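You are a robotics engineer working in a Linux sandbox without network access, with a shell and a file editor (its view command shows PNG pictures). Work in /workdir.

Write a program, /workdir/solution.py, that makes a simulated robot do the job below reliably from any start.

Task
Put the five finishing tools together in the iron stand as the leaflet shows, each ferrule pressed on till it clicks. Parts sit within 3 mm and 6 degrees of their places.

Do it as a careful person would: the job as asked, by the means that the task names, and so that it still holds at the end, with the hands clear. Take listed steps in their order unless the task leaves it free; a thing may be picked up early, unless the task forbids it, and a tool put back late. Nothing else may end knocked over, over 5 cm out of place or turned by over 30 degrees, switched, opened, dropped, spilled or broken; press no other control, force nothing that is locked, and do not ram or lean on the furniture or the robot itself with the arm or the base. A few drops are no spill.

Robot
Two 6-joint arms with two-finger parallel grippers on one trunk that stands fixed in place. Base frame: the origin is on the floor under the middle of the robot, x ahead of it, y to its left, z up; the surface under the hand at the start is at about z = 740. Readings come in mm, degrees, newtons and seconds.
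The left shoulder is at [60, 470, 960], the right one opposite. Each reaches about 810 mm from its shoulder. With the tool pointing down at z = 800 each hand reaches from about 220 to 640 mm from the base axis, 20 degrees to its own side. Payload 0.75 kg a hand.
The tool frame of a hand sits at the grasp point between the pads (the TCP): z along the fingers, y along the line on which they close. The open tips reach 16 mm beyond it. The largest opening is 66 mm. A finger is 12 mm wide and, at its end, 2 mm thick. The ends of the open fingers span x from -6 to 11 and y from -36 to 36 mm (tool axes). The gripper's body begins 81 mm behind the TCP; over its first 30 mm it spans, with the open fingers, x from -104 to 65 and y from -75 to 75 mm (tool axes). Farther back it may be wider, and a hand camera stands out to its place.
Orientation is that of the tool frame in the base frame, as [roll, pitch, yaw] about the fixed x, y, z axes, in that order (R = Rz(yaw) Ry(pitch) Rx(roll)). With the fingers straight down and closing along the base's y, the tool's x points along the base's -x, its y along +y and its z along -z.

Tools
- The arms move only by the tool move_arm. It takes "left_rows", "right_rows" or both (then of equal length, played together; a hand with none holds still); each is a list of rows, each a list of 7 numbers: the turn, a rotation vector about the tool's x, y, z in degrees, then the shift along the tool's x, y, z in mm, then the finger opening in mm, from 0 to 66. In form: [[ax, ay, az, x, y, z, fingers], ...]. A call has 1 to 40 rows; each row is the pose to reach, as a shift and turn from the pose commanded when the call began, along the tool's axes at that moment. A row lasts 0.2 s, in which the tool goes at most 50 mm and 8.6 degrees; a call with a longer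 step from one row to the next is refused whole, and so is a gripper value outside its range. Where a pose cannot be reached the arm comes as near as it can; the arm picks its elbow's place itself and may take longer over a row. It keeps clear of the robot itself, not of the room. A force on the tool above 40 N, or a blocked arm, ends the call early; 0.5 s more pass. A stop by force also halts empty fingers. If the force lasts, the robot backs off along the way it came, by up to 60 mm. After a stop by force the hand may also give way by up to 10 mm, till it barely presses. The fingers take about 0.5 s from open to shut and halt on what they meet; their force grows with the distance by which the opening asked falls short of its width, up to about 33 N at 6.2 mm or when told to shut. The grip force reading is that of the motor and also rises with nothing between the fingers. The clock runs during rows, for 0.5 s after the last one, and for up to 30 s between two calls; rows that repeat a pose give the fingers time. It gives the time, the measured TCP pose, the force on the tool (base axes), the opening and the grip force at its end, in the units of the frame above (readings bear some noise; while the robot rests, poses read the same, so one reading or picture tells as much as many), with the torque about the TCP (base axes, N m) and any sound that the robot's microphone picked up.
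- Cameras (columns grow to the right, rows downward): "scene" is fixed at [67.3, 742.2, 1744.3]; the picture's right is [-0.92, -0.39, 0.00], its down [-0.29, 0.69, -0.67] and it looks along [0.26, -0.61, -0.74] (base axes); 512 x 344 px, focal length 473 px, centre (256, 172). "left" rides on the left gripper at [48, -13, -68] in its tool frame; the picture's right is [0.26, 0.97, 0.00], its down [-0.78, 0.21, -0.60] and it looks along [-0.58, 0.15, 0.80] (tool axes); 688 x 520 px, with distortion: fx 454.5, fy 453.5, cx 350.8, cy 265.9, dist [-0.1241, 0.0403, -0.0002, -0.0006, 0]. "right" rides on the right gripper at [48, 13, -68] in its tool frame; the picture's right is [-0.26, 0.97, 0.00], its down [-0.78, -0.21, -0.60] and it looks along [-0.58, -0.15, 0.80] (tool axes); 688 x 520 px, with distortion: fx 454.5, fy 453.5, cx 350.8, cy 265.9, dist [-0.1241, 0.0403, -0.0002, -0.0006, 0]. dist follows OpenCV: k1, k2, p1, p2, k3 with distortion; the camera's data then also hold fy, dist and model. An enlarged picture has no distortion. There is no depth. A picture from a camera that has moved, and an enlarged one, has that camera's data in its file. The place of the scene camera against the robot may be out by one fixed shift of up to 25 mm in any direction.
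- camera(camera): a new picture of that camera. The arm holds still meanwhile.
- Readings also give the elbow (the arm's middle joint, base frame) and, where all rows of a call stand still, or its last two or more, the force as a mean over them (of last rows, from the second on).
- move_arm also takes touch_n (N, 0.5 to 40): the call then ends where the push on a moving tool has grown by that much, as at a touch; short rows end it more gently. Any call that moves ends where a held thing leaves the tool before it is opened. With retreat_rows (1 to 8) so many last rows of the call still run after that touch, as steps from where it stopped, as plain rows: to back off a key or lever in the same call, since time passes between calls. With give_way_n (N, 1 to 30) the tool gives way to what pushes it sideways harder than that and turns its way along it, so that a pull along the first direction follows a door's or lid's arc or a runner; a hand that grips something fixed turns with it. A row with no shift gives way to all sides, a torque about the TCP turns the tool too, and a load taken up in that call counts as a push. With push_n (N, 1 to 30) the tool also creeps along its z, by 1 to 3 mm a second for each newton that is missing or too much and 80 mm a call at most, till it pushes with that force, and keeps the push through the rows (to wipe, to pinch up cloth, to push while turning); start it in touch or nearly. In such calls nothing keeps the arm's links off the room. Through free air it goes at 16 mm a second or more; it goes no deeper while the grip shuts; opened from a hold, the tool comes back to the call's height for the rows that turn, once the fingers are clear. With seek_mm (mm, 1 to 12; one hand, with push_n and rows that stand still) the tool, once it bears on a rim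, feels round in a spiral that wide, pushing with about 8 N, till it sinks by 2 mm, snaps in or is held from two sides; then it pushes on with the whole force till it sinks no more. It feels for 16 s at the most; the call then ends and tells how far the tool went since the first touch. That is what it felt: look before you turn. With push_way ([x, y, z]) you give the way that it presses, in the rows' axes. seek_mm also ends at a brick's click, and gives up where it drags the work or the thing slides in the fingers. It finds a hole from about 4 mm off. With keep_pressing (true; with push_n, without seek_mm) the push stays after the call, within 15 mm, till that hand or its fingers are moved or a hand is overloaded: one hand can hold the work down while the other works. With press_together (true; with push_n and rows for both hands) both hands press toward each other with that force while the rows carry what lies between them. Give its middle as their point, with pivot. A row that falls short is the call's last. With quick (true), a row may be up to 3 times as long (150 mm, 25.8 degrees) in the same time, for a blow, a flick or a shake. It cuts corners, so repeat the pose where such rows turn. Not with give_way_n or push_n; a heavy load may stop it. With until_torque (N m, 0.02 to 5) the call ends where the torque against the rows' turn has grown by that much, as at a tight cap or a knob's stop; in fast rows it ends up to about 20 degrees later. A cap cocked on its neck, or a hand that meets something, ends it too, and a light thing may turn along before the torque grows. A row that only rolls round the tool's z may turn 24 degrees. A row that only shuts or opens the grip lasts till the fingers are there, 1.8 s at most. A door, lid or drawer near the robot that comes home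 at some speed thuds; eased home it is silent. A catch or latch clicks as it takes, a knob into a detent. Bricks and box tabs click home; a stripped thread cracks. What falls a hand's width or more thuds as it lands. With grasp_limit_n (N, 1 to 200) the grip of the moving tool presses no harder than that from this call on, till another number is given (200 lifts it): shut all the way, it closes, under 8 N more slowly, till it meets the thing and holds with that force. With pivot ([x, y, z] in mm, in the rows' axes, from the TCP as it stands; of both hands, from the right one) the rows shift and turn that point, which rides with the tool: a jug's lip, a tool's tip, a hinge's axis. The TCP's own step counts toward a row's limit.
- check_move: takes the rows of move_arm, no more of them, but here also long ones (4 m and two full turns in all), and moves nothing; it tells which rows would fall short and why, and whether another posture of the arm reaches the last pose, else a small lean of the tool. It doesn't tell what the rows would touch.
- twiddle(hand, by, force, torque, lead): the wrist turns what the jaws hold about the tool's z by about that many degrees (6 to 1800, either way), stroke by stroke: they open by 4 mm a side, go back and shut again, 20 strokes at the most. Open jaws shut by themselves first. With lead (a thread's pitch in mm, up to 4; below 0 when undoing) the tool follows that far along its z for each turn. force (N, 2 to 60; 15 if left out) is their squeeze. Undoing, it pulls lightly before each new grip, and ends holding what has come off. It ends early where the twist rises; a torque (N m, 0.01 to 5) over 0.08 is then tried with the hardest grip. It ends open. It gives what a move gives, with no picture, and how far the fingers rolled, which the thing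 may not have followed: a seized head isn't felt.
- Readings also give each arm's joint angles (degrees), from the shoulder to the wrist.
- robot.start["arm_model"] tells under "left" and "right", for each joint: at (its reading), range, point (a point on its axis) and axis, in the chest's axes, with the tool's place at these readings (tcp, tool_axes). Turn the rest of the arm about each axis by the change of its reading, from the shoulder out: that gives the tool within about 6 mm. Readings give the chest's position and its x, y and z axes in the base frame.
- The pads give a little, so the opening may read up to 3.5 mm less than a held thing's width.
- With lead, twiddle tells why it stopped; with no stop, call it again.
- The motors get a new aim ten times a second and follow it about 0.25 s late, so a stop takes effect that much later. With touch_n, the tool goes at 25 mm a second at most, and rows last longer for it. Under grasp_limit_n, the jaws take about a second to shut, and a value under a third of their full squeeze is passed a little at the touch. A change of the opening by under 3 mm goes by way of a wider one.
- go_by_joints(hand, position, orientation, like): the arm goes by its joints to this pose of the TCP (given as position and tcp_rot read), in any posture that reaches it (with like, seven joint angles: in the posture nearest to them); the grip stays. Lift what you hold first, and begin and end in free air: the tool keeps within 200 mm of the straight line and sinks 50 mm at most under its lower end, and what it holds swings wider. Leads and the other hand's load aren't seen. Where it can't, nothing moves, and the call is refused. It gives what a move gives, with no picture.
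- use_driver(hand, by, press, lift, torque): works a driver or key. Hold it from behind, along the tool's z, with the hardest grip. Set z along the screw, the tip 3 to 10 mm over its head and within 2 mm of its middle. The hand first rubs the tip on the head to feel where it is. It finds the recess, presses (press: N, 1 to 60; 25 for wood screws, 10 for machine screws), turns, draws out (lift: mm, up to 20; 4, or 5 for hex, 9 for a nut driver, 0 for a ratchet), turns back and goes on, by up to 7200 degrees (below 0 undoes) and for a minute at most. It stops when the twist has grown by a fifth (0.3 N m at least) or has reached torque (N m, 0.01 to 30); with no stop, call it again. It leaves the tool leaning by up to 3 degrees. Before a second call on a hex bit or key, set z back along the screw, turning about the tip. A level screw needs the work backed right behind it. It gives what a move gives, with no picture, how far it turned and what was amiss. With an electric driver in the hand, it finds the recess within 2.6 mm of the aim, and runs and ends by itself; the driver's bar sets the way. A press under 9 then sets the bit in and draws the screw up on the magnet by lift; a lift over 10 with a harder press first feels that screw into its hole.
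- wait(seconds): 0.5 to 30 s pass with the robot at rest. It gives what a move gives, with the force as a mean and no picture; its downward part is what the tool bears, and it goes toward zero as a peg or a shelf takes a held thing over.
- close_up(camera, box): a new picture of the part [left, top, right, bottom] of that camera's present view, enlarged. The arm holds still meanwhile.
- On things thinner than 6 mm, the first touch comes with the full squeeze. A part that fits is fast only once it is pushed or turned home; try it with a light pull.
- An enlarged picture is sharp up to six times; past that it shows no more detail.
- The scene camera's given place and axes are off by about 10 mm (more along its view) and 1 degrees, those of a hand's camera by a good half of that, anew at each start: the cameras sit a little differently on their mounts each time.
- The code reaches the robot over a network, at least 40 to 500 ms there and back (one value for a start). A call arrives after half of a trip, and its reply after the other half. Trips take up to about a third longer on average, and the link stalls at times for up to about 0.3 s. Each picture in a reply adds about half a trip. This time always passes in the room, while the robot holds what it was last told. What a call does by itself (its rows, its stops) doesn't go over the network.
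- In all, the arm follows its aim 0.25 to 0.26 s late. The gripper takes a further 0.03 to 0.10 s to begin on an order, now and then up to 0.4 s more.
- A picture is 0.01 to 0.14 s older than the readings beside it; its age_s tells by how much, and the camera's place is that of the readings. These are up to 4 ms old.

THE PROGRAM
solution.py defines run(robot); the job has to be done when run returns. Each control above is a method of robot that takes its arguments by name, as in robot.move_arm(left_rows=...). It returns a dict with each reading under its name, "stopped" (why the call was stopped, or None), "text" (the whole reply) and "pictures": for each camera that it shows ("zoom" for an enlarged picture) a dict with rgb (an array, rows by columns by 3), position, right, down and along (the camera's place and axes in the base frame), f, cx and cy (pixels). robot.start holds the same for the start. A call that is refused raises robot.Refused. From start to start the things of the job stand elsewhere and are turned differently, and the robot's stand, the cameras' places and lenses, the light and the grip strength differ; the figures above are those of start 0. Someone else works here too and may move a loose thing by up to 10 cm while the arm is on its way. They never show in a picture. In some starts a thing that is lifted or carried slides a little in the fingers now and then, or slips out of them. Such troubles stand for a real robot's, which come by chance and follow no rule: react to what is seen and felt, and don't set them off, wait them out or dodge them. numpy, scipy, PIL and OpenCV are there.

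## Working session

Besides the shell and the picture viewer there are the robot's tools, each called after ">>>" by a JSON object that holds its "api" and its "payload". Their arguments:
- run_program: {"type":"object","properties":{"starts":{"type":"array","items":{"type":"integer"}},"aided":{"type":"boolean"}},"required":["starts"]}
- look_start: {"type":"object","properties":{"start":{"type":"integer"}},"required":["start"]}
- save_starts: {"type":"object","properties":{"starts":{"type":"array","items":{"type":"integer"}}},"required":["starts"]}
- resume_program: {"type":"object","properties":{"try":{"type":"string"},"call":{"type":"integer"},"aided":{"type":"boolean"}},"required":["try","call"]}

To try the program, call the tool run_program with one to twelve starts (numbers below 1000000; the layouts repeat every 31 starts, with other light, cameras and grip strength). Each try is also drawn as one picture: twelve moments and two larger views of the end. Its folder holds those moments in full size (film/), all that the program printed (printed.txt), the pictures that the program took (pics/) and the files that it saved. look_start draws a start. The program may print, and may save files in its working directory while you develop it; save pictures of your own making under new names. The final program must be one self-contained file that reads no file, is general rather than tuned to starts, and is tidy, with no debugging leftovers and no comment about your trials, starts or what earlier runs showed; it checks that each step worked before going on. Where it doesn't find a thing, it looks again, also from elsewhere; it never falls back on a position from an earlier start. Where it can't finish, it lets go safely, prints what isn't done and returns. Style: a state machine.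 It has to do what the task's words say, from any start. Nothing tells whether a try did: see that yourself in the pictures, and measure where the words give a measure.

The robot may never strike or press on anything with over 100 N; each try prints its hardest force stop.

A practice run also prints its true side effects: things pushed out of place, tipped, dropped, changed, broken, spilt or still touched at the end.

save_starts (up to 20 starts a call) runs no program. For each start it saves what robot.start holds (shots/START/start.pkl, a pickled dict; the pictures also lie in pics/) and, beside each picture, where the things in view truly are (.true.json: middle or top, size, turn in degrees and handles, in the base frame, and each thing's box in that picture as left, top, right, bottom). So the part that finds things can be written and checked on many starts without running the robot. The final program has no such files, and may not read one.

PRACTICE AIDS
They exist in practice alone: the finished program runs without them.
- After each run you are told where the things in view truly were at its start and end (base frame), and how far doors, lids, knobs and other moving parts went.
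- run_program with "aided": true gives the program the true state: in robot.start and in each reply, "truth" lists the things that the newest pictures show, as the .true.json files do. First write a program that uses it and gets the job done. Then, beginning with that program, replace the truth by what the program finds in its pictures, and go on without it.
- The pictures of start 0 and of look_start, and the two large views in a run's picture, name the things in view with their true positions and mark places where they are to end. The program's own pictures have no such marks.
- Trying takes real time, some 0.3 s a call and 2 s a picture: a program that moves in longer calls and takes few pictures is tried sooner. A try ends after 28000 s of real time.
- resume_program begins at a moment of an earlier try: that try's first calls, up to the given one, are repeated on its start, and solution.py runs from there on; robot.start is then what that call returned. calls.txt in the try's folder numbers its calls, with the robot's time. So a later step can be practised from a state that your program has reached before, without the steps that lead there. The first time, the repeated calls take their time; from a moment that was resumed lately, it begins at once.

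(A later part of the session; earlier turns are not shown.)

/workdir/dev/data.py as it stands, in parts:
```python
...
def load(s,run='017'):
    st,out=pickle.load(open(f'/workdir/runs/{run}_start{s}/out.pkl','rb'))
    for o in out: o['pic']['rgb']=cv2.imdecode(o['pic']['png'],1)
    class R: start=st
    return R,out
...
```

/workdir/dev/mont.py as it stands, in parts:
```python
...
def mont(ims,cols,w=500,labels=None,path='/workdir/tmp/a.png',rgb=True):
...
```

```bash
cd /workdir; cat src/d_arm.py src/e_models.py
```

```text
# ---------------------------------------------------------------------------------------------------------------------
# The arms: waist, shoulder, elbow, forearm roll, wrist and tool roll
# ---------------------------------------------------------------------------------------------------------------------

SHOULDERS = {"left": (60, 470, 960), "right": (60, -470, 960)}
UPPER_ARM, FOREARM, HAND = (59.55, 0, 300), 300.0, 199.73
JOINTS = [(2, (0, 0, 0)), (1, (0, 0, 0)), (1, UPPER_ARM), (2, (0, 0, FOREARM)), (1, (0, 0, 0)), (2, (0, 0, HAND))]
LOWEST = np.array([-130, -70, 20, -173, 6, -173]) * DEG
HIGHEST = np.array([130, 71, 160, 173, 123, 173]) * DEG
PLAY = np.array([0.3, 0.65, 0.55, 0.2, 0.2, 0.3]) * DEG         # how far friction lets each joint trail its aim
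SCATTER = np.array([0.09, 0.18, 0.3, 0.1, 0.2, 0.2]) * DEG      # how far a driven joint misses
SAG = np.array([[0, 0, 0], [1.0, 0.5, 0.2], [0, 0.7, 0.15], [0, 0, 2.3], [0, 0, 0.7], [0, 0, 0]]) * DEG
OPEN = 66.0


def links(base, q):
    frames = [base]
    for k, (axis, origin) in enumerate(JOINTS):
        frames.append(frames[-1] @ spin(axis, q[..., k], origin))
    return frames[1:]


def joints_for(base, T):
    """The joint angles that put the tool at one pose or at each of many; NaN where that is too far."""
    T = inv(base) @ T
    wrist = T[..., :3, 3] - HAND * T[..., :3, 2]
    upper, crank = norm(UPPER_ARM), np.arctan2(UPPER_ARM[0], UPPER_ARM[2])
    cosine = (norm(wrist) ** 2 - upper ** 2 - FOREARM ** 2) / (2 * upper * FOREARM)
    bend = np.arccos(np.where(abs(cosine) <= 1, cosine, np.nan))
    waist = np.arctan2(wrist[..., 1], wrist[..., 0])
    lean = np.arctan2(norm(wrist[..., :2]), wrist[..., 2])
    lean = lean - np.arctan2(FOREARM * np.sin(bend), upper + FOREARM * cosine)
    M = spin(1, -lean - bend) @ spin(2, -waist) @ T
    return np.stack([waist, lean - crank, bend + crank, np.arctan2(M[..., 1, 2], M[..., 0, 2]),
                     np.arccos(np.clip(M[..., 2, 2], -1, 1)), np.arctan2(M[..., 2, 1], -M[..., 2, 0])], -1)


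def within_limits(q, margin=0.0):
    return ((q > LOWEST + margin) & (q < HIGHEST - margin)).all(-1)


def jacobian(frames):
    """How each joint nudges the tool."""
    axes = np.array([frame[:3, axis] for frame, (axis, _) in zip(frames, JOINTS)])
    levers = np.array([frames[-1][:3, 3] - frame[:3, 3] for frame in frames])
    return np.c_[np.cross(axes, levers), axes].T


def sag(q):
    """How far gravity pulls each joint off its aim."""
    frames = links(np.eye(4), q)
    spans = np.diff([frames[k][..., :3, 3] for k in (1, 2, 3, 5)], axis=0) / FOREARM
    axes = np.stack([frame[..., :3, axis] for frame, (axis, _) in zip(frames, JOINTS)])
    return np.einsum("js,j...x,s...x->...j", SAG, axes, np.cross(UP, spans))


class Arm:
    """Drives one arm to joint readings. A joint trails its aim by its sag, by its play and by a rest that is learnt."""

    def __init__(self, robot, side):
        self.robot, self.side = robot, side
        self.base = pose(None, SHOULDERS[side])
        self.signs = np.array([-1, 1, 1, -1, 1, -1] if side == "left" else [1] * 6)
        self.aim = None                     # the commanded tool pose
        self.way = np.zeros(6)              # which way each joint was last driven
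        self.trim = np.zeros(6)
        self.opening = OPEN
        self.read(robot.start)

    def read(self, reply):
        value = lambda name: np.array(reply[f"{self.side}_{name}"], float)
        coarse = np.delete(value("joint angles"), 2) * self.signs * DEG
        frames = links(self.base, coarse)
        tool = pose(Rotation.from_euler("xyz", value("tcp_rot") * DEG).as_matrix(), value("position"))
        weights = np.repeat([1 / 0.06, 1 / (0.06 * DEG)], 3)
        A = np.r_[jacobian(frames) * weights[:, None], np.eye(6) / (0.03 * DEG)]
        self.q = coarse + np.linalg.lstsq(A, np.r_[gap(frames[-1], tool) * weights, np.zeros(6)], rcond=None)[0]
        self.width, self.force = float(value("grip_width")), value("ft_force")
        self.reply = reply

    def aim_for(self, q, way):
        return links(self.base, q - sag(q) - self.trim + PLAY * way)[-1]

    def jump(self, q):
        """Goes by the robot's own joint move, after which the commanded pose is known."""
        aim = self.aim_for(q, 0)
        like = np.insert(q * self.signs / DEG, 2, 0)
        angles = Rotation.from_matrix(aim[:3, :3]).as_euler("xyz", degrees=True)
        self.read(self.robot.go_by_joints(hand=self.side, position=aim[:3, 3].tolist(), orientation=angles.tolist(),
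                                          like=like.tolist()))
        self.aim = aim

    def send(self, aims, openings=None, **options):
        """Commands tool poses, one a row. Tells whether all of them ran."""
        openings = np.broadcast_to(self.opening if openings is None else openings, len(aims))
        steps = inv(self.aim) @ np.array(aims)
        rows = [[*(rotvec(T[:3, :3]) / DEG), *T[:3, 3], w] for T, w in zip(steps, openings)]
        reply = self.robot.move_arm(**{f"{self.side}_rows": np.round(rows, 4).tolist()}, **options)
        self.aim, self.opening = aims[-1], float(openings[-1])
        self.read(reply)
        return not reply["stopped"]

    def follow(self, legs, pace=32.0, **options):
        """Runs along legs, each a list of joint waypoints, at most so many mm a row and slower at each leg's ends."""
        aims, before = [], self.q
        for leg in legs:
            path = np.r_[[before], leg]
            fine = np.concatenate([np.linspace(a, b, 8, endpoint=False) for a, b in zip(path, path[1:])] + [path[-1:]])
            tools = links(self.base, fine)[-1]
            strides = [max(norm(s[:3]), 260 * norm(s[3:]), 1e-6) for s in map(gap, tools, tools[1:])]
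            marks = np.r_[0, np.cumsum(strides)]
            count = int(marks[-1] / pace) + 1
            speeds = np.ones(1) if marks[-1] < pace / 3 else np.r_[0.3, 0.7, np.ones(count - 1), 0.6, 0.2]
            for q in np.array([np.interp(np.cumsum(speeds) / speeds.sum() * marks[-1], marks, c) for c in fine.T]).T:
                self.way = np.where(abs(q - before) > 0.02 * DEG, np.sign(q - before), self.way)
                aims.append(self.aim_for(q, self.way))
                before = q
        aims = spaced(self.aim, aims) + aims[-1:]
        return all(self.send(aims[k:k + 40], **options) for k in range(0, len(aims), 40))

    def nudge(self, change):
        """Turns some joints a little; the others are aimed at the middle of their play, where they stay put."""
        goal = self.q + change
        self.way = np.sign(change)
        done = self.send(spaced(self.aim, [self.aim_for(goal, self.way)]))
        self.trim = np.clip(self.trim + 0.25 * (self.q - goal), -1.0 * DEG, 1.0 * DEG)
        return done


def cheapest_change(J, error):
    """The joint change that best removes a weighted error, counting the scatter of each joint that is driven."""
    options = []
    for chosen in itertools.product((0, 1), repeat=6):
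        A = J * chosen
        change = np.linalg.solve(A.T @ A + np.eye(6) / (3 * DEG) ** 2, A.T @ error) * chosen
        options.append((norm(error - A @ change) ** 2 + ((A * SCATTER) ** 2).sum(), change))
    return min(options[1:], key=lambda option: option[0])[1]


def spaced(start, aims):
    """The aims, with more between them where a row would be too long."""
    result = []
    for a, b in zip([start, *aims], aims):
        step = gap(a, b)
        count = int(max(norm(step[:3]) / 48, norm(step[3:]) / (8.3 * DEG))) + 1
        result += [nudged(a, step * k / count) for k in range(1, count + 1)]
    return result
# ---------------------------------------------------------------------------------------------------------------------
# The things. A part's frame has z along its axis, from its lower end as it sits in the stand.
# ---------------------------------------------------------------------------------------------------------------------

TOOLS = [("red", "star"), ("yellow", "ring"), ("green", "bar"), ("blue", "cross"), ("white", "triangle")]
SOCKETS = [-100.0, -50.0, 0.0, 50.0, 100.0]     # along the stand's x, from the label, which is on its -y side
STAND_HEIGHT, SOCKET_DEPTH = 34.0, 24.0
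HANDLE_LENGTH, TENON_LENGTH, TANG_LENGTH = 90.0, 13.4, 20.0
PINCH = np.array([3.8, 0.0, 12.5])              # where the finger tips bear on a part (tool frame)
HEADINGS = np.arange(60) * 6 * DEG


def polygon(radius, count, first=90):
    return circle(radius, count) @ rz(first * DEG)[:2, :2].T


def stand_shape():
    rings = [level(rectangle(250, 48), 2.8), level(rectangle(250, 48), 33.2), level(rectangle(248.4, 46.4), 34)]
    shape = Shape().loft(rings, creases=(1,))
    for x in SOCKETS:
        shape.rim(12.4, 32.8, centre=(x, 0))
    return shape.solid(rings[0], level(rectangle(250, 48), 32.5))


def block_shape():
    rings = [level(rectangle(174, 44), z) for z in (0, 27)]
    shape = Shape().loft(rings, creases=(1,))
    for k in range(-2, 3):
        shape.rim(3.4, 27, centre=(35.5 * k, 0))
    return shape.solid(*rings)


def handle_shape():
    shoulder = HANDLE_LENGTH - TENON_LENGTH
    body = [(10.9, 0), (11.8, 0.8), (11.8, 52), (11.3, 60), (10.25, 67), (9.9, 71), (9.9, shoulder)]
    tenon = [(7.5, shoulder), (7.5, HANDLE_LENGTH)]
    shape = Shape().turned(body + tenon, creases=(7,)).rim(3.37, HANDLE_LENGTH)
    return shape.turned_solid(body).turned_solid(tenon)


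def ferrule_shape():
    wall = [(9.84, 0), (9.84, 13.5)]
    return Shape().turned(wall, creases=(0, 1)).rim(7.73, 13.5).rim(7.73, 0, facing=-1).turned_solid(wall)


def head_shape(motif, plate, root, bore=None):
    tang = [(1.1, 0.25), (2.1, 0.85), (2.7, 1.8), (2.95, 2.95), (2.95, TANG_LENGTH)]
    shank = [(6.5, TANG_LENGTH), (6.5, 38)]
    flare = [level(root, 38), level(plate, 45), level(plate, 48)]
    face = [level(motif, 48), level(motif, 51)]
    shape = Shape().turned(tang + shank, creases=(4, 5, 6)).loft(flare, creases=(2,)).loft(face, creases=(0, 1))
    if bore:
        shape.rim(bore, 51)
    shape.turned_solid(tang).turned_solid(shank).solid(*flare)
    for ends in zip(motif, np.roll(motif, 1, 0)) if len(motif) in (10, 12) else [motif]:
        shape.solid(*[level(np.r_[ends, [[0, 0]]], z) for z in (48, 51)])
    return shape


def cross_outline(length, width):
    arm = np.array([[length, -width], [length, width], [width, width]])
    return np.concatenate([arm @ rz(k * np.pi / 2)[:2, :2].T for k in range(4)])


def finger_rings(side):
    sections = [(-19.4, 18.76, 5.0, 24.5, -35), (-1.08, 8.77, -0.11, 1.74, 15.82)]
    return [level(np.array([[x1, y0], [x1, y1], [x0, y1], [x0, y0]])[::side] * [1, side], z)
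            for x0, x1, y0, y1, z in sections]


def finger_shape(opening):
    """Both fingers, as far as the hand's camera sees them."""
    shape = Shape()
    for side in (1, -1):
        rings = [ring + [0, side * opening / 2, 0] for ring in finger_rings(side)]
        shape.loft(rings).solid(*rings)
    shape.edges = shape.edges[shape.edges[:, [2, 5]].min(1) > -22]
    return shape


def finger_points():
    """Points on the +y finger of the shut gripper, each with the room that it needs."""
    base, tip = finger_rings(1)
    points = []
    for z in (15.8, 12, 8, 3, -3, -10, -18, -26, -35, -46, -60):
        a, b, c, d = tip + (base - tip) * (15.82 - max(z, -46)) / 50.82
        ring = np.r_[[a, d], np.linspace(b, c, 3 + int((16 - z) / 24))]
        points.append(np.c_[ring[:, :2], np.full(len(ring), z), np.full(len(ring), 0.05 * (16 - z))])
    return np.concatenate(points)


FINGER = finger_points()
GRIPPER = np.array([(x, y, -89, 16) for x in (-7, 9) for y in range(-65, 66, 13)]
                   + [(x, y, z, 17) for x, z in ((-100, -122), (-87, -116), (-73, -110)) for y in (-13, 0, 13)]
                   + [(26, 0, -94, 16), (42, 0, -90, 17), (56, 14, -82, 19), (56, -14, -82, 19), (-12, 0, -118, 34),
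                      (-48, 0, -115, 23), (-90, 0, -135, 28), (0, 0, -152, 45), (0, 0, -200, 48)], float)


def gripper_balls(opening):
    finger = FINGER + [0, opening / 2, 0, 0]
    return np.r_[finger, finger * [1, -1, 1, 1], GRIPPER]


def resting(shape, R):
    """The pose of a shape that is turned by R and rests on the table, with its middle over the origin."""
    middle = R @ shape.middle
    return pose(R, [-middle[0], -middle[1], TABLE - (shape.corners @ R[2]).min()])


def lying(shape, roll, balance):
    """How a shape comes to rest on its side, given the height of its centre of mass."""
    options = [resting(shape, ry(tilt * DEG) @ rz(roll * DEG)) for tilt in range(70, 91)]
    return min(options, key=lambda T: apply(T, [0, 0, balance])[2])


class Kind:
    """A kind of thing: its shape, how it rests on the table and how many turns about its axis look alike (0: all)."""

    def __init__(self, name, shape, rests, fold):
        self.name, self.shape, self.rests, self.fold = name, shape, rests, fold


class Part(Kind):
    """A kind of part, with how it is gripped and how it fits onto its bearer."""

    def __init__(self, name, shape, rests, fold, grip, width, leans, lean_range, seat, depth):
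        super().__init__(name, shape, rests, fold)
        self.grip, self.width = grip, width         # at which height the fingers take it, and its width there
        self.leans = np.array(leans) * DEG          # the angles between fingers and axis at which it can be fitted
        self.lean_range = np.array(lean_range) * DEG
        self.natural_lean = np.arccos(rests[0][2, 2])
        self.most_askew = 0.6 if self.natural_lean else 0.35
        self.seat, self.depth = seat, depth         # the height of its place on its bearer; how deep the two engage
        self.grasps = self.grasp(*np.meshgrid(self.leans, [0, np.pi], HEADINGS, indexing="ij"))

    def grasp(self, lean, roll, around):
        """Tool poses in the part's frame. Rolled by 0 the camera is below the fingers, by pi above them."""
        tools = spin(2, around) @ spin(1, np.pi - lean) @ spin(2, roll) @ pose(None, -PINCH)
        tools[..., 2, 3] += self.grip - np.clip(self.leans[0] - lean, 0, 0.3) * 17      # steep ones shun a flare
        return tools


def head_kind(name, fold, rolls, *outlines):
    shape = head_shape(*outlines)
    rests = [lying(shape, roll, 34) for roll in rolls] + [resting(shape, ry(np.pi))]
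    return Part(name, shape, rests, fold, 29, 13, (63, 70, 77, 84), (42, 140), HANDLE_LENGTH - TANG_LENGTH, TANG_LENGTH)


def round_kind(name, shape, *details):
    return Part(name, shape, [resting(shape, np.eye(3)), resting(shape, ry(np.pi / 2))], 0, *details)


STAND = Kind("stand", stand_shape(), [pose(None, (0, 0, TABLE))], 1)
BLOCK = Kind("block", block_shape(), [pose(None, (0, 0, TABLE))], 2)
HANDLE = round_kind("handle", handle_shape(), 56, 23.5, range(0, 81, 8), (0, 84),
                    STAND_HEIGHT - SOCKET_DEPTH, SOCKET_DEPTH)
FERRULE = round_kind("ferrule", ferrule_shape(), 8.5, 19.7, range(0, 71, 7), (0, 74),
                     HANDLE_LENGTH - TENON_LENGTH, TENON_LENGTH)
HEADS = {kind.name: kind for kind in (
    head_kind("star", 5, [90], np.stack([polygon(13, 5), polygon(5.55, 5, 126)], 1).reshape(-1, 2), polygon(14, 5),
              polygon(6.6, 5)),
    head_kind("ring", 0, [0], circle(11.5), circle(12.5), circle(6.5), 7.0),
    head_kind("bar", 2, [90], rectangle(30, 6.2), rectangle(32, 6.6), rectangle(11.6, 7)),
    head_kind("cross", 4, [0, 45], cross_outline(12, 3), np.delete(cross_outline(13, 3.3), [2, 5, 8, 11], 0),
              np.delete(cross_outline(6.4, 1.6), [2, 5, 8, 11], 0)),
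    head_kind("triangle", 3, [90], polygon(14.2, 3), polygon(15, 3), polygon(7.8, 3)))}
```

```bash
cd /workdir; cat src/f_belief.py src/i_plan.py
```

```text
# ---------------------------------------------------------------------------------------------------------------------
# The belief: where hands, cameras and things truly are, kept in one Kalman filter
# ---------------------------------------------------------------------------------------------------------------------

def spread(shift, turn):
    """The covariance of a nudge, from its standard deviations in mm and in degrees."""
    return np.diag(np.r_[np.broadcast_to(shift, 3), np.broadcast_to(turn, 3) * DEG] ** 2)


def transport(lever):
    """Turns a nudge about one point into the same nudge about the point that lies so far off."""
    A = np.eye(6)
    A[:3, 3:] = np.cross(lever, np.eye(3))
    return A


def in_axes(R):
    return np.kron(np.eye(2), R)


class Belief:
    def __init__(self):
        self.P = np.zeros((0, 0))
        self.members = []

    def add(self, member, covariance):
        member.block = slice(len(self.P), len(self.P) + len(covariance))
        self.P = np.pad(self.P, (0, len(covariance)))
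        self.P[member.block, member.block] = covariance
        self.members.append(member)

    def loosen(self, member, covariance):
        self.P[member.block, member.block] += covariance

    def reset(self, member, covariance):
        self.P[member.block] = self.P[:, member.block] = 0
        self.loosen(member, covariance)

    def rows(self, member, J):
        H = np.zeros((len(J), len(self.P)))
        H[:, member.block] = J
        return H

    def update(self, observe, information):
        """An iterated Kalman step. observe() gives what is still unexplained, and its Jacobian."""
        done = np.zeros(len(self.P))
        for _ in range(3):
            rest, H = observe()
            gain = self.P @ H.T @ np.linalg.solve(information @ H @ self.P @ H.T + np.eye(len(H)), information)
            step = gain @ (rest + H @ done) - done
            done += step
            for member in self.members:
                member.correct(step[member.block])
        self.P -= gain @ H @ self.P
        self.P = (self.P + self.P.T) / 2


class Hand(Arm):
    """An arm with the errors of its readings: joint offsets, local drift, flex, its base and its camera's mount."""

    DRIFT = np.array([0.03, 0.04, 0.05, 0.08, 0.08, 0.08]) * DEG
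    DOUBT = np.r_[np.array([1, 1, 1, 3, 3, 3.5]) * DEG, DRIFT, [0.25] * 6, 5, 5, 1.5, 0.6 * DEG, 0.6 * DEG, 0,
                  [6] * 3, [0.6 * DEG] * 3]

    def __init__(self, robot, side, belief):
        super().__init__(robot, side)
        self.belief = belief
        self.offsets, self.drift, self.flex = np.zeros((3, 6))
        self.origin = self.base
        self.given_mount = inv(links(self.base, self.q)[-1]) @ Picture(robot.start["pictures"][side]).given
        self.mount = self.given_mount
        self.seen_at = self.q
        self.load = None
        belief.add(self, np.diag(self.DOUBT ** 2))

    def correct(self, step):
        self.offsets, self.drift = self.offsets + step[:6], self.drift + step[6:12]
        self.flex = self.flex + step[12:18]
        self.origin, self.mount = nudged(self.origin, step[18:24]), nudged(self.mount, step[24:])

    def frames(self, q):
        return links(self.origin, q + self.offsets + self.drift + self.flex * sag(q))

    def tool(self, q=None):
        return self.frames(self.q if q is None else q)[-1]

    def joints(self, T):
        """The readings at which the tool truly has a pose."""
        q = joints_for(self.origin, T) - self.offsets - self.drift
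        return q - self.flex * sag(q)

    def tool_rows(self, point):
        """How the errors nudge the tool about a point."""
        frames = self.frames(self.q)
        J = transport(point - frames[-1][:3, 3]) @ jacobian(frames)
        return self.belief.rows(self, np.c_[J, J, J * sag(self.q), transport(point - self.origin[:3, 3]), J * 0])

    def camera(self):
        return self.tool() @ self.mount

    def camera_rows(self, point):
        J = transport(point - self.camera()[:3, 3]) @ in_axes(self.tool()[:3, :3])
        return self.tool_rows(point) + self.belief.rows(self, np.c_[np.zeros((6, 24)), J])

    def note_view(self, q):
        """The drift holds only near the posture in which it was seen."""
        self.q = q
        keep = 0.98 * np.exp(-norm(q - self.seen_at) / (25 * DEG))
        self.seen_at, self.drift = q, self.drift * keep
        rows = slice(self.block.start + 6, self.block.start + 12)
        self.belief.P[rows] *= keep
        self.belief.P[:, rows] *= keep
        fresh = self.DOUBT ** 2 * 0.006 ** 2 * (1 - keep)
        fresh[6:12] = self.DRIFT ** 2 * (1 - keep ** 2)
        self.belief.loosen(self, np.diag(fresh))


class Thing:
    """Something on the table, in the stand or, with a holder, in a hand. Its pose is then in the tool's frame."""

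    def __init__(self, kind, T, colour=None):
        self.kind, self.local, self.colour = kind, T, colour
        self.holder = None
        self.bearer = None          # what it has been fitted onto

    @property
    def name(self):
        return f"{self.colour or ''} {self.kind.name}".strip()

    @property
    def pose(self):
        return self.holder.tool() @ self.local if self.holder else self.local

    @property
    def middle(self):
        return apply(self.pose, self.kind.shape.middle)

    def correct(self, step):
        self.local = nudged(self.local, step)

    def rows(self, belief):
        """How the errors nudge it."""
        if not self.holder:
            return belief.rows(self, np.eye(6))
        return self.holder.tool_rows(self.pose[:3, 3]) + belief.rows(self, in_axes(self.holder.tool()[:3, :3]))
# ---------------------------------------------------------------------------------------------------------------------
# Planning: free room, postures, grasps and paths
# ---------------------------------------------------------------------------------------------------------------------

MAP_CORNER, MAP_SIZE = np.array([60.0, -480.0]), (780, 1100)      # 1 mm cells, rows along x
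LEVELS = np.array([9, 14, 19, 24, 29, 35, 55, 77, 87, 91, 101, 119, 132, 200])
PARKED = np.array([0, -15, 105, 0, 90, 0]) * DEG
BACK_OFF = 55.0
RELAY_COST = 5.0


class Obstacles:
    """The table, the leaning leaflets behind it and everything on it, as upright prisms."""

    def __init__(self, things, clutter, wall):
        self.wall = wall
        heights = clutter.copy()
        pieces = [apply(thing.pose, piece) for thing in things for piece in thing.kind.shape.pieces]
        for piece in sorted(pieces, key=lambda piece: piece[:, 2].max()):
            outline = cv2.convexHull(np.round((piece[:, :2] - MAP_CORNER)[:, ::-1] * 8).astype(np.int32))
            top = LEVELS[np.searchsorted(LEVELS[:-1], piece[:, 2].max() - TABLE - 0.7)]
            cv2.fillConvexPoly(heights, outline, int(top), cv2.LINE_8, 3)
        self.levels = np.intersect1d(LEVELS, np.flatnonzero(np.bincount(heights.ravel()))).astype(np.float32)
        self.gaps = np.zeros((heights.size, len(self.levels)), np.uint8)
        for k, top in enumerate(self.levels):
            distance = cv2.distanceTransform((heights < top).view(np.uint8), cv2.DIST_L2, 5)
            self.gaps[:, k] = np.minimum(distance * 3, 255).ravel()

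    def distance(self, points):
        height = points[..., 2] - TABLE
        result = 0.97 * (self.wall - points[..., 0]) + 0.24 * height
        low = height < self.levels.max(initial=-100) + 80
        if low.any():
            cells = np.clip(np.round(points[low][:, :2] - MAP_CORNER).astype(int), 0, np.array(MAP_SIZE) - 1)
            aside = self.gaps[cells[:, 0] * MAP_SIZE[1] + cells[:, 1]] / np.float32(3)
            above = height[low][:, None].astype(np.float32) - self.levels
            outside = np.sqrt((aside ** 2 + np.maximum(above, 0) ** 2).min(1))
            inside = np.where(aside == 0, above, 0).min(1)
            result[low] = np.minimum(result[low], np.where(inside < 0, inside, outside))
        return result

    def room(self, tools, balls):
        """How much room is left round balls (x, y, z, radius) that ride with the tool, at each tool pose."""
        return (self.distance(apply(tools, balls[:, :3])) - balls[:, 3]).min(-1)


def headroom(tools, balls):
    """The same for the table."""
    return (tools[..., 2, :3] @ balls[:, :3].T + tools[..., 2, 3:] - balls[:, 3]).min(-1) - TABLE


def load_balls(kind, local):
    """Balls that enclose a part held at a pose in the tool's frame."""
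    corners = kind.shape.corners
    points = corners[np.unique(np.round(corners / 4), axis=0, return_index=True)[1]]
    middle = np.linspace(corners[:, 2].min(), corners[:, 2].max(), 9)[1:-1]
    radius = kind.width / 2
    return np.r_[np.c_[apply(local, points), np.zeros(len(points))],
                 np.c_[apply(local, middle[:, None] * UP), np.full(len(middle), radius)]]


def strain(q):
    """The cost of postures near a joint's limit, near full stretch or near a straight wrist."""
    inside = np.minimum(q - LOWEST, HIGHEST - q) / DEG
    cost = (np.maximum(0, 1 - inside / [15, 7, 30, 25, 25, 15]) ** 2).sum(-1) * 3 + 0.15 * abs(q[..., 3])
    return np.where((inside > 2).all(-1), cost, np.inf)


def backed(tools, distance):
    return tools @ pose(None, (0, 0, -distance))


def reach_cost(hand, obstacles, tools, width, least):
    """The cost of gripping at each tool pose: posture and room, there and on the way in."""
    low = headroom(tools, gripper_balls(width - 1))
    cost = np.where(low > -1.3, strain(hand.joints(tools)) + 2 * np.exp(-np.maximum(low, -2) / 1.2), np.inf)
    able = np.isfinite(cost)
    others = [strain(hand.joints(T)) for T in (backed(tools[able], BACK_OFF), shifted(tools[able], 35 * UP))]
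    cost[able] += 0.2 * sum(others)
    room = np.full(cost.shape, np.inf)
    balls = gripper_balls(width + 6)
    for distance in (0, 10, 22, 37, BACK_OFF):
        able = np.isfinite(cost) & (room > least)
        room[able] = np.minimum(room[able], obstacles.room(backed(tools[able], distance), balls) + 0.01 * distance)
    return np.where(room > least, cost + 6 * np.exp(-np.maximum(room, least) / 1.5), np.inf)


def gripping_cost(hand, obstacles, tools, width, least):
    """As reach_cost, for fingers that point downward; closing out of level costs extra."""
    able = (tools[..., 2, 2] < -0.05) & (abs(tools[..., 2, 1]) < 0.72)
    cost = np.full(able.shape, np.inf)
    cost[able] = reach_cost(hand, obstacles, tools[able], width, least) + 10 * tools[able][:, 2, 1] ** 2
    return cost


def alike(kind, T):
    """The poses that look like T, turned about the part's axis."""
    return T @ spin(2, HEADINGS[::len(HEADINGS) // kind.fold if kind.fold else 1])


def blindness(hand, kind, grasps):
    """The cost of a camera that looks across the part's axis, since it judges distance worse than direction."""
    sight = unit(apply(grasps, PINCH) - apply(grasps, hand.mount[:3, 3]))
    return 0.0 if kind is HANDLE else 2.5 * (1 - sight[..., 2] ** 2)


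def fitting_costs(hand, obstacles, kind, goal):
    """The cost of fitting a part with each of its listed grasps, at the best of the turns that look alike."""
    cost = gripping_cost(hand, obstacles, goal @ kind.grasps, kind.width, 0.5) + blindness(hand, kind, kind.grasps)
    step = len(HEADINGS) // kind.fold if kind.fold else 1
    return np.min([np.roll(cost, k, -1) for k in range(0, len(HEADINGS), step)], axis=0)


class Pick:
    """The best of many random grasps of a part, counting what it then costs to fit it or to set it down again."""

    def __init__(self, hands, obstacles, kind, T, fits, relay_cost, least=0.5, count=3000):
        self.cost, self.hand = np.inf, None
        chance = np.random.default_rng(count)
        for hand, fit in zip(hands, fits):
            radial = heading(T[:3, 3] - hand.base[:3, 3])
            tilt, side = chance.uniform(0, 1.25, count), chance.normal(radial, 0.8, count)
            way = (spin(2, side) @ spin(1, np.pi - tilt))[:, :3, 2] @ T[:3, :3]
            lean, around = np.arccos(-way[:, 2]), np.arctan2(way[:, 1], way[:, 0])
            flip = chance.integers(0, 2, count)
            cant = chance.choice([0, 0, 0.3, 0.7], count) * chance.uniform(-1, 1, count)
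            grasps = kind.grasp(lean, flip * np.pi + cant, around)
            askew = abs(grasps[:, 2, 1])
            able = (lean > kind.lean_range[0]) & (lean < kind.lean_range[1]) & (askew < kind.most_askew)
            row = abs(lean[:, None] - kind.leans).argmin(1)
            onward = fit[row, flip, np.round(around / HEADINGS[1]).astype(int)] + 25 * abs(cant)
            onward[abs(lean - kind.leans[row]) > 4 * DEG] = np.inf
            onward = np.minimum(onward, relay_cost + 3 * abs(lean - kind.natural_lean))
            cost = np.full(count, np.inf)
            for low, high in ((-1, 0.01), (0.01, 0.25), (0.25, 1)):
                some = able & (askew > low) & (askew <= high) & (onward + 10 * askew < cost.min())
                cost[some] = gripping_cost(hand, obstacles, T @ grasps[some], kind.width + 14 * max(low, 0), least)
                cost[some] += onward[some] + 10 * askew[some]
            best = cost.argmin()
            if cost[best] < self.cost:
                self.cost, self.hand, self.grasp, self.askew = cost[best], hand, grasps[best], askew[best]


def cheapest(cost, count):
    """A mask of the few lowest finite costs."""
    return np.isfinite(cost) & (cost <= np.partition(cost.ravel(), count - 1)[count - 1])


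def free_spots(obstacles, count):
    """Places on the table, within reach of the hands, with room round them."""
    spots = np.array([(x, y) for x in range(260, 500, 15) for y in range(-240, 300, 15)], float)
    room = obstacles.gaps[(spots - MAP_CORNER).astype(int) @ [MAP_SIZE[1], 1], 0] / 3
    score = np.minimum(room, 60) - 0.03 * abs(spots[:, 1]) - 0.02 * abs(spots[:, 0] - 350)
    for _ in range(count):
        spot = spots[score.argmax()]
        if score.max() > 20:
            yield spot
        score[norm(spots - spot) < 70] = 0


def resting_costs(hand, obstacles, kind, rests, grasps):
    """The cost of each grasp at each pose on the table, for each of the turns that look alike."""
    turns = alike(kind, np.eye(4))
    tools = rests[:, None, None] @ turns[:, None] @ grasps
    skew = abs(tools[..., 2, 1]) + (tools[..., 2, 2] > -0.2)
    able = skew < skew.min(1, keepdims=True) + 0.1
    able[:, np.arange(len(turns)) % 3 > 0] &= len(turns) < len(HEADINGS) or kind.name in HEADS
    cost = np.full(able.shape, np.inf)
    cost[able] = gripping_cost(hand, obstacles, tools[able], kind.width, 1.0)
    return cost


def plan_relay(hands, hand, now, later, kind, grasp, fits):
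    """Where to set a held part down, so that a hand can fit it later: the cost, and the part's pose."""
    head = kind.name in HEADS
    rests = np.array([spin(2, turn, (*spot, 0)) @ rest for spot in free_spots(now, 8)
                      for rest in kind.rests[:-1] for turn in (HEADINGS[::3] if head else [0])]).reshape(-1, 4, 4)
    down = resting_costs(hand, now, kind, rests, grasp[None])[..., 0]
    able = np.isfinite(down.min(1))
    if not able.any():
        return np.inf, None
    rests, down = rests[able], down[able]
    tools = kind.rests[0] @ alike(kind, np.eye(4))[:, None, None, None] @ kind.grasps
    skew = (abs(tools[..., 2, 1]) + (tools[..., 2, 2] > -0.2)).min(0)
    distinct = np.arange(len(HEADINGS)) < len(HEADINGS) // (kind.fold or len(HEADINGS))
    onward = np.full(len(rests), 20.0)
    for other, fit in zip(hands, fits):
        chosen = cheapest(np.where(distinct, fit + 10 * skew ** 2, np.inf), 6)
        cost = resting_costs(other, later, kind, rests, kind.grasps[chosen]).min(1) + fit[chosen]
        onward = np.minimum(onward, cost.min(1, initial=np.inf))
    best = (down.min(1) + onward).argmin()
    return down[best].min() + onward[best], alike(kind, rests[best])[down[best].argmin()]


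def plan_view(hand, obstacles, point, distance, toward, opening=OPEN):
    """A posture from which the camera sees a point between the fingers, about along a direction; and its cost."""
    tilt, side, roll = np.meshgrid(np.arange(-32, 81, 8) * DEG, np.arange(-75, 76, 25) * DEG, np.arange(-2, 3) * 0.7)
    radial = heading(point - hand.base[:3, 3])
    tools = (spin(2, radial + side, point) @ spin(1, np.pi - tilt) @ spin(2, roll)).reshape(-1, 4, 4)
    eye = hand.mount[:3, 3]
    sight = unit(np.array([6, 0, 28]) - eye)
    tools = tools @ pose(None, -eye - distance * sight)
    q = hand.joints(tools)
    cost = 0.2 * strain(q) + 8 * (1 - tools[:, :3, :3] @ sight @ toward) + 0.1 * norm(q - hand.q)
    able = np.isfinite(cost)
    balls = gripper_balls(opening)
    room = np.minimum(obstacles.room(tools[able], balls), headroom(tools[able], balls))
    cost[able] += np.where(room > 15, 0, np.inf)
    best = np.where(np.isfinite(cost), cost, np.inf).argmin()
    return q[best], cost[best] if np.isfinite(cost[best]) else np.inf


def plan_path(hand, obstacles, goal, balls):
    """Joint waypoints to a posture, as low as leaves room; near its ends the path may be as tight as they are."""
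    def room(q):
        tools = hand.frames(q)[-1]
        return np.minimum(obstacles.room(tools, balls), headroom(tools, balls)), tools[..., :3, 3]

    ends = np.array([hand.q, goal])
    end_room, end_points = room(ends)

    def shortfall(a, b):
        left, points = room(np.linspace(a, b, int(abs(b - a) @ [55, 55, 40, 20, 20, 10]) + 3))
        wanted = (end_room - 2 + 0.12 * norm(points[:, None] - end_points)).min(1, initial=14)
        return max((wanted - left).max(), 0)

    def raised(q):
        T = hand.tool(q)
        inward = unit((hand.base - T)[:3, 3] * [1, 1, 0])
        steps = [(30, 0), (60, 0), (95, 0), (95, 50), (135, 0), (135, 60), (190, 60), (190, 140)]
        vias = [(up + back / 2, hand.joints(shifted(T, up * UP + back * inward))) for up, back in steps]
        return [(0, q, 0)] + [(cost, via, shortfall(q, via)) for cost, via in vias if within_limits(via)]

    pairs = sorted(itertools.product(raised(hand.q), raised(goal)), key=lambda pair: pair[0][0] + pair[1][0])
    best = (np.inf, None)
    for detour in (0, 0.3, 0.6, 1):
        for (_, a, short_a), (_, b, short_b) in pairs[::-4 if detour else 1]:
            if max(short_a, short_b) < best[0]:
                middle = (a + b) / 2
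                middle[1:5] += detour * (PARKED - middle)[1:5]
                path = [a, middle, b] if detour else [a, b]
                short = max(short_a, short_b, *map(shortfall, path, path[1:]))
                best = min(best, (short, [*path, goal]), key=lambda option: option[0])
                if short == 0:
                    return best[1]
    return best[1] if best[0] < 10 else None
```

```bash
cd /workdir; cat dev/lib.py dev/data.py dev/mont.py dev/feas.py; cat solution.py; ls runs runs/017_start1 shots/1; cat shots/1/*left*.true.json | head -c 1500
```

```text
import glob,pickle,sys
for _f in sorted(glob.glob('/workdir/src/*.py')):
    exec(compile(open(_f).read(),_f,'exec'))
np.set_printoptions(precision=2,suppress=True,linewidth=200,sign=' ',floatmode='fixed')
DOWN=spin(1,np.pi)
def toolpose(side,p,tilt,az=0,roll=0):
    d=np.array(p)-SHOULDERS[side]
    return spin(2,heading(d)+az*DEG,p)@spin(1,np.pi-tilt*DEG)@spin(2,roll*DEG)
from feas import *
from mont import mont
def load(s,run='017'):
    st,out=pickle.load(open(f'/workdir/runs/{run}_start{s}/out.pkl','rb'))
    for o in out: o['pic']['rgb']=cv2.imdecode(o['pic']['png'],1)
    class R: start=st
    return R,out
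STARTS=[1,4,6,7,9,11,17,18,19,23,27,30]
import cv2,numpy as np
def mont(ims,cols,w=500,labels=None,path='/workdir/tmp/a.png',rgb=True):
    h=int(w*3/4); out=[]
    for i,a in enumerate(ims):
        if a.ndim==2: a=np.dstack([a]*3)
        s=min(w/a.shape[1],h/a.shape[0]); b=cv2.resize(np.ascontiguousarray(a),None,fx=s,fy=s,interpolation=cv2.INTER_AREA if s<1 else cv2.INTER_CUBIC)
        c=np.zeros((h,w,3),np.uint8); c[:b.shape[0],:b.shape[1]]=b[:h,:w,::-1] if rgb else b[:h,:w]
        if labels: cv2.putText(c,str(labels[i]),(4,16),0,0.5,(255,0,255),1,cv2.LINE_AA)
        out.append(c)
    while len(out)%cols: out.append(out[0]*0)
    cv2.imwrite(path,np.vstack([np.hstack(out[i:i+cols]) for i in range(0,len(out),cols)]))
from lib import *
import time
class FakeRobot:
    def __init__(s,k): s.start=pickle.load(open(f'/workdir/shots/{k}/start.pkl','rb'))
L=pickle.load(open('/workdir/dev/layouts.pkl','rb'))
def truth_things(objs):
    out=[]
    for o in objs:
        n=o['name']; c=np.array(o['centre']); y=o['yaw']*DEG
        if 'stand' in n: out.append(Thing(STAND,pose(rz(y),[*c[:2],TABLE])))
        elif 'handle' in n: out.append(Thing(HANDLE,pose(None,[*c[:2],TABLE]),n.split()[0]))
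        elif n=='ferrule': out.append(Thing(FERRULE,pose(None,[*c[:2],TABLE])))
        elif 'head' in n:
            k=HEADS[n.split()[0]]
            R=rz(y-np.pi/2)@ry(o['tilt']*DEG)@rz(np.pi/2)
            T=resting(k.shape,R); T[:2,3]+=c[:2]; out.append(Thing(k,T))
    return out


def describe(r,T):
    if r.hand is None: return '**none**'
    g=r.grasp; lean=np.arccos(-g[2,2])/DEG; flip=g[2,0]>0
    return f"{r.hand.side[0]}{lean:.0f}{'f' if flip else ''}:{r.cost:.1f}"+(f'c{np.arcsin(g[2,1])/DEG:.0f}' if abs(g[2,1])>.01 else '')+(f's{np.arcsin(abs((T@g)[2,1]))/DEG:.0f}' if abs((T@g)[2,1])>.25 else '')
if __name__=='__main__':
    B=Belief(); R=FakeRobot(0); hands=[Hand(R,s,B) for s in SHOULDERS]; Z=np.zeros(MAP_SIZE,np.uint8)
    for i in map(int,sys.argv[1:]) if sys.argv[1:] else range(31):
        things=truth_things(L[i]); st=things[0]; t0=time.time(); out=[]
        wall=max(max(t.middle[0] for t in things)+45,620)
        fer=[t for t in things if t.kind is FERRULE]
        jobs=[(next(t for t in things if t.colour==c),k,10) for k,(c,h) in enumerate(TOOLS)]+[(t,k,86.6) for k,t in enumerate(sorted(fer,key=lambda t:(inv(st.pose)@t.pose)[0,3]))]+[(next(t for t in things if t.kind.name==h),k,80) for k,(c,h) in enumerate(TOOLS)]
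        for t,k,z in jobs:
            goal=st.pose@pose(None,[SOCKETS[k],0,z])
            O=Obstacles([u for u in things if u is not t],Z,wall); N=O
            fits=[fitting_costs(h,O,t.kind,goal) for h in hands]
            r=Pick(hands,O,t.kind,t.pose,fits,8); txt=describe(r,t.pose)
            if r.cost>14:
                N=Obstacles([u for u in things if u is not t and u.kind is not HANDLE and u.pose[2,3]<770],Z,wall)
                for least in(.5,-2,-5):
                    r=Pick(hands,N,t.kind,t.pose,fits,8,least,10000)
                    if r.hand: break
                txt+=f'[early {least} {t.name} '+describe(r,t.pose)+']'
            if r.hand:
                g=r.grasp.copy(); p=apply(g,PINCH); g[:3,:3]=turn_onto(g[:3,1],unit(g[:3,1]*[1,1,0]))@g[:3,:3]; g[:3,3]+=p-apply(g,PINCH)
                c=gripping_cost(r.hand,O,alike(t.kind,goal)@g,t.kind.width,.5).min()
                if c>7:
                    c2,rest=plan_relay(hands,r.hand,N,O,t.kind,g,fits); txt+=f'R{c2:.1f}'
                if r.cost>7 or c>7: out.append(txt)
            else: out.append(txt)
            t.local=goal
        print(i,' '.join(out),f'{time.time()-t0:.0f}s',flush=True)
import sys; sys.path.insert(0,'/workdir/dev')
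from lib import *
def run(robot):
    B=Belief(); hands={s:Hand(robot,s,B) for s in SHOULDERS}; out=[]
    O=Obstacles([],np.full(MAP_SIZE,101,np.uint8),570)
    def snap(h,tag):
        p=dict(robot.camera(camera=h.side)['pictures'][h.side]); p['png']=cv2.imencode('.png',p.pop('rgb'))[1]
        out.append(dict(side=h.side,pic=p,q=h.q,w=h.width,tag=tag,other={k:a.q for k,a in hands.items()}))
    def go(h,q):
        path=plan_path(h,O,q,gripper_balls(OPEN)); h.follow([[w] for w in path]); print(h.side,len(path),q/DEG,(h.q-q)/DEG,h.reply['time'],h.reply['stopped'])
    try:
        for h in hands.values(): h.jump(PARKED); print(h.q/DEG,h.reply['time'])
        for side,pts in (('left',[(480,80),(480,240),(480,400),(320,400),(320,240),(320,80),(320,-40),(480,-40),(640,40),(640,200),(640,360)]),('right',[(480,-40),(480,-200),(320,-220),(320,-60),(320,80),(480,100),(640,60),(640,-80),(640,-220)])):
            h=hands[side]
            for p in pts:
                q,c=plan_view(h,O,np.array([*p,TABLE]),330,-UP)
                if np.isfinite(c): go(h,q); snap(h,p)
                else: print('no view',p)
            go(h,PARKED)
    finally:
        st={k:v for k,v in robot.start.items() if k!='pictures'}; st['pictures']={k:dict(v) for k,v in robot.start['pictures'].items()}
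        pickle.dump((st,out),open('out.pkl','wb'))
runs:
003_start0
004_start2
005_start0
006_start0
006_start18
006_start7
007_start0
008_start0
009_start0
009_start2
010_start0
011_start0
012_start0
013_start0
014_start0
015_start0
016_start0
017_start1
017_start11
017_start17
017_start18
017_start19
017_start23
017_start27
017_start30
017_start4
017_start6
017_start7
017_start9

runs/017_start1:
calls.txt
film
film.png
out.pkl
pics
printed.txt
solution.py

shots/1:
pics
start.pklcat: 'shots/1/*left*.true.json': No such file or directory
```

```bash
cd /workdir; cat dev/ba.py | head -150; cat dev/cal0.py | head -60
```

```text
# offline bundle adjustment with free camera poses and free shape parameters
import sys,pickle; sys.path.insert(0,'/workdir/dev')
from shapes_p import *
from mont import mont
exec(open('/workdir/src/c_view.py').read())
np.set_printoptions(precision=2,suppress=True,linewidth=200,sign=' ')
def make(kind,p):
    return {'stand':stand,'handle':handle,'ferrule':ferrule,'block':block}[kind](p) if kind in('stand','handle','ferrule','block') else head(kind,p)
def draw(pic,items,scale=1):
    im=cv2.resize((255*(pic.rgb/255.)**.7).astype(np.uint8),None,fx=scale,fy=scale,interpolation=cv2.INTER_CUBIC)
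    for sh,T in items:
        X,u,n=pic.outline(sh,T,3/scale*1.5)
        for a in u: cv2.circle(im,tuple(int(v) for v in np.round(((a+.5)*scale-.5)*8)),6,(0,255,255),-1,cv2.LINE_AA,3)
    return im
def visible(pic,cam,objs,k,spacing):
    sh,T=objs[k]; Tc=inv(cam)@T
    X,u,n=pic.outline(sh,Tc,spacing)
    if len(X)==0: return X,u,n
    W=apply(T,X); keep=np.ones(len(X),bool)
    for j,(s2,T2) in enumerate(objs):
        if j!=k: I=inv(T2); keep&=~s2.hides(apply(I,cam[:3,3]),apply(I,W),1.0)
    if hasattr(pic,'mask'): keep&=sample(pic.mask,u)<.1
    return X[keep],u[keep],n[keep]
def jac(pic,cam,T,X,n):
    W=apply(T,X); C=apply(inv(cam),W); f=pic.focal[0]
    g=np.c_[n*f/C[:,2:],-(n*C[:,:2]).sum(1)*f/C[:,2]**2]@cam[:3,:3].T
    return np.c_[g,np.cross(W-T[:3,3],g)],-np.c_[g,np.cross(W-cam[:3,3],g)]
def match(pic,u,n,sig):
    off,st=pic.edge_candidates(u,n,int(3*sig+3))
    sc=np.log(st+1e-3)-off**2/(2*(1.5*sig)**2); b=sc.argmax(1)[:,None]
    r=np.take_along_axis(off,b,1)[:,0]; s=np.take_along_axis(st,b,1)[:,0]
    w=np.clip((s-1.5)/4,0,1)/(1+(r/sig)**2)**2
    return r,w
def shift_search(pic,u,n,reach):
    t=cv2.GaussianBlur(pic.tone,(0,0),1.0); gx=cv2.Sobel(t,-1,1,0)/8; gy=cv2.Sobel(t,-1,0,1)/8
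    S=np.zeros((2*reach+1,)*2,np.float32); b=np.round(np.arctan2(n[:,1],n[:,0])/np.pi*8).astype(int)%8
    m=np.sqrt((gx**2+gy**2).sum(2))
    for k in range(8):
        a=k*np.pi/8; d=norm(gx*np.cos(a)+gy*np.sin(a)); r=np.pad((d/(m+1e-3))**4*m/(m+4),reach)
        for x,y in np.round(u[b==k]).astype(int): S+=r[y:y+2*reach+1,x:x+2*reach+1]
    S=cv2.GaussianBlur(S,(0,0),1.5); y,x=np.unravel_index(S.argmax(),S.shape)
    return np.array([x-reach,y-reach]),S.max()/len(u)
def align_cam(pic,cam,objs,reach=50):
    best=None
    for roll in np.arange(-6,6.1,1.5):
      for dz in (0,):
        c=cam@pose(rz(roll*DEG))
        v=[visible(pic,c,objs,k,6) for k in range(len(objs))]; u=np.concatenate([a[1] for a in v]); n=np.concatenate([a[2] for a in v])
        d,s=shift_search(pic,u,n,reach)
        if best is None or s>best[0]:
            m=u.mean(0); best=(s,c@pose(turn_onto(pic.rays(m+d),pic.rays(m))))
    return best[1],best[0]
def bundle(pics,cams,kinds,Ts,osig,p,free=(),sigs=(4,3,2,1.5,1,1),csig=(10,.1),cams0=None,spacing=5,verbose=True):
    cams=list(cams); Ts=list(Ts); p=dict(p); cams0=cams0 or list(cams); T0=list(Ts); p0=dict(p)
    nc,no=len(cams),len(Ts); N=6*nc+6*no+len(free)
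    for sig in sigs:
        sh={k:make(k,p) for k in set(kinds)}
        dsh={}
        for f in free:
            for k in set(kinds):
                s2=make(k,{**p,f:p[f]+.002})
                if s2.edges.shape==sh[k].edges.shape and abs(s2.edges[:,:6]-sh[k].edges[:,:6]).max()>0: dsh[f,k]=(s2.edges[:,:6]-sh[k].edges[:,:6])/.002
        objs=[(sh[k],T) for k,T in zip(kinds,Ts)]
        H=np.zeros((N,N)); g=np.zeros(N); stat=[]
        for i,(pic,cam) in enumerate(zip(pics,cams)):
            rs=[];ws=[]
            for k in range(no):
                X,u,n=visible(pic,cam,objs,k,spacing)
                if len(X)<3: continue
                zf=max(1,pic.focal[0]/1200) if sig>1.2 else 1
                r,w=match(pic,u,n,sig*zf); Jo,Jc=jac(pic,cam,Ts[k],X,n); J=np.zeros((len(X),N))
                J[:,6*i:6*i+6]=Jc; J[:,6*nc+6*k:6*nc+6*k+6]=Jo
                if any((f,kinds[k]) in dsh for f in free):
                    e=sh[kinds[k]].edges; d=e[:,3:6]-e[:,:3]; t=np.clip(((X[:,None]-e[:,:3])*d).sum(2)/(d*d).sum(1),0,1)
                    j=norm(e[:,:3]+t[...,None]*d-X[:,None]).argmin(1); t=t[np.arange(len(X)),j][:,None]
                    for m,f in enumerate(free):
                        if (f,kinds[k]) in dsh:
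                            D=dsh[f,kinds[k]][j]; J[:,6*nc+6*no+m]=(((D[:,:3]*(1-t)+D[:,3:]*t)@Ts[k][:3,:3].T)*Jo[:,:3]).sum(1)
                H+=J.T@(J*(w/(sig*zf)**2)[:,None]); g+=J.T@(w*r/(sig*zf)**2); rs.append(r); ws.append(w)
            r=np.concatenate(rs); w=np.concatenate(ws); stat.append((w.mean(),np.sqrt((w*r*r).sum()/w.sum())))
        ps=np.concatenate([np.repeat(csig,3)]*nc+list(osig)+[np.full(len(free),2.)])
        e=np.concatenate([gap(c,c0) for c,c0 in zip(cams,cams0)]+[gap(T,t0) for T,t0 in zip(Ts,T0)]+[np.array([p0[f]-p[f] for f in free])])
        H+=np.diag(1/ps**2); g+=e/ps**2; d=np.linalg.solve(H,g)
        cams=[nudged(c,d[6*i:6*i+6]) for i,c in enumerate(cams)]; Ts=[nudged(T,d[6*nc+6*k:6*nc+6*k+6]) for k,T in enumerate(Ts)]
        for m,f in enumerate(free): p[f]+=d[6*nc+6*no+m]
    C=np.sqrt(np.diag(np.linalg.inv(H)))
    if verbose and free: print({f:(round(float(p[f]),2),round(float(C[6*nc+6*no+m]),2)) for m,f in enumerate(free)})
    return cams,Ts,p,np.array(stat),C
def truth_objs(s):
    L=pickle.load(open('/workdir/dev/layouts.pkl','rb'))[s%31]; kinds=[];Ts=[];sg=[]
    for o in L:
        n=o['name']; c=o['centre']
        k='stand' if 'stand' in n else 'handle' if 'handle' in n else 'ferrule' if n=='ferrule' else None
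        if k: kinds.append(k); Ts.append(pose(rz(o['yaw']*DEG),[c[0],c[1],740])); sg.append(np.array([.3,.3,.01,1e-4,1e-4,.005 if k=='stand' else 1e-4]))
    return kinds,Ts,sg
# true tool and camera poses for start 0, from the offline calibration
import sys; sys.path.insert(0,'/workdir/dev')
from ba import *
import base as B
def fkc(h,q,c):
    s=B.SG[h]; q=(np.array(q)+c[:6])*DEG
    T=pose(rot([c[9]*DEG,c[10]*DEG,0])@rz(s*q[0])@ry(q[1]),B.SH[h]+c[6:9])@pose(ry(q[2]),[59.55,0,300])
    return T@pose(rz(s*q[3])@ry(q[4])@rz(s*q[5]),[0,0,300])@pose(None,[0,0,199.73])
def camc(h,q,M,c): return fkc(h,q,c)@nudged(M,np.r_[c[11:14],c[14:17]*DEG])
def solve(h,D):
    from scipy.optimize import least_squares
    M=inv(D[0]['tcp'])@D[0]['given']; qs=[B.ik(h,d['tcp'][:3,3],d['tcp'][:3,:3]) for d in D]
    Ms=np.array([gap(M,inv(d['tcp'])@d['given']) for d in D]); M=nudged(M,Ms.mean(0))
    sg=np.array([1,1,1,3,3,3,5,5,1,.5,.5,6,6,6,.5,.5,.5])
    f=lambda c: np.r_[np.concatenate([gap(camc(h,q,M,c),d['cam'])*np.repeat([1/.3,1/(.06*DEG)],3) for q,d in zip(qs,D)]),c/sg]
    return M,least_squares(f,np.zeros(17),loss='soft_l1').x
import os
if not os.path.exists('/workdir/tmp/cal0.pkl'):
    data=pickle.load(open('/workdir/tmp/cal006.pkl','rb'))
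    pickle.dump({k:solve(k[1],D) for k,D in data.items()},open('/workdir/tmp/cal0.pkl','wb'))
CAL=pickle.load(open('/workdir/tmp/cal0.pkl','rb'))
def tool_true(r,h,s=0): return fkc(h,B.ik(h,r[h+'_position'],B.Rm(r[h+'_tcp_rot'])),CAL[s,h][1])
def mount_true(h,s=0): M,c=CAL[s,h]; return nudged(M,np.r_[c[11:14],c[14:17]*DEG])
def cam_true(pic,h,s=0):
    T=pic.given@inv(CAL[s,h][0]); return fkc(h,B.ik(h,T[:3,3],T[:3,:3]),CAL[s,h][1])@mount_true(h,s)
```

```bash
cd /workdir/dev; export OMP_NUM_THREADS=1; python -c "
from data import *
ims=[]
for s,k in ((1,0),(9,4),(18,11),(23,5)):
    R,out=load(s); ims.append(out[k]['pic']['rgb'])
mont(ims,2,688)
"
```

```text
(no output)
```

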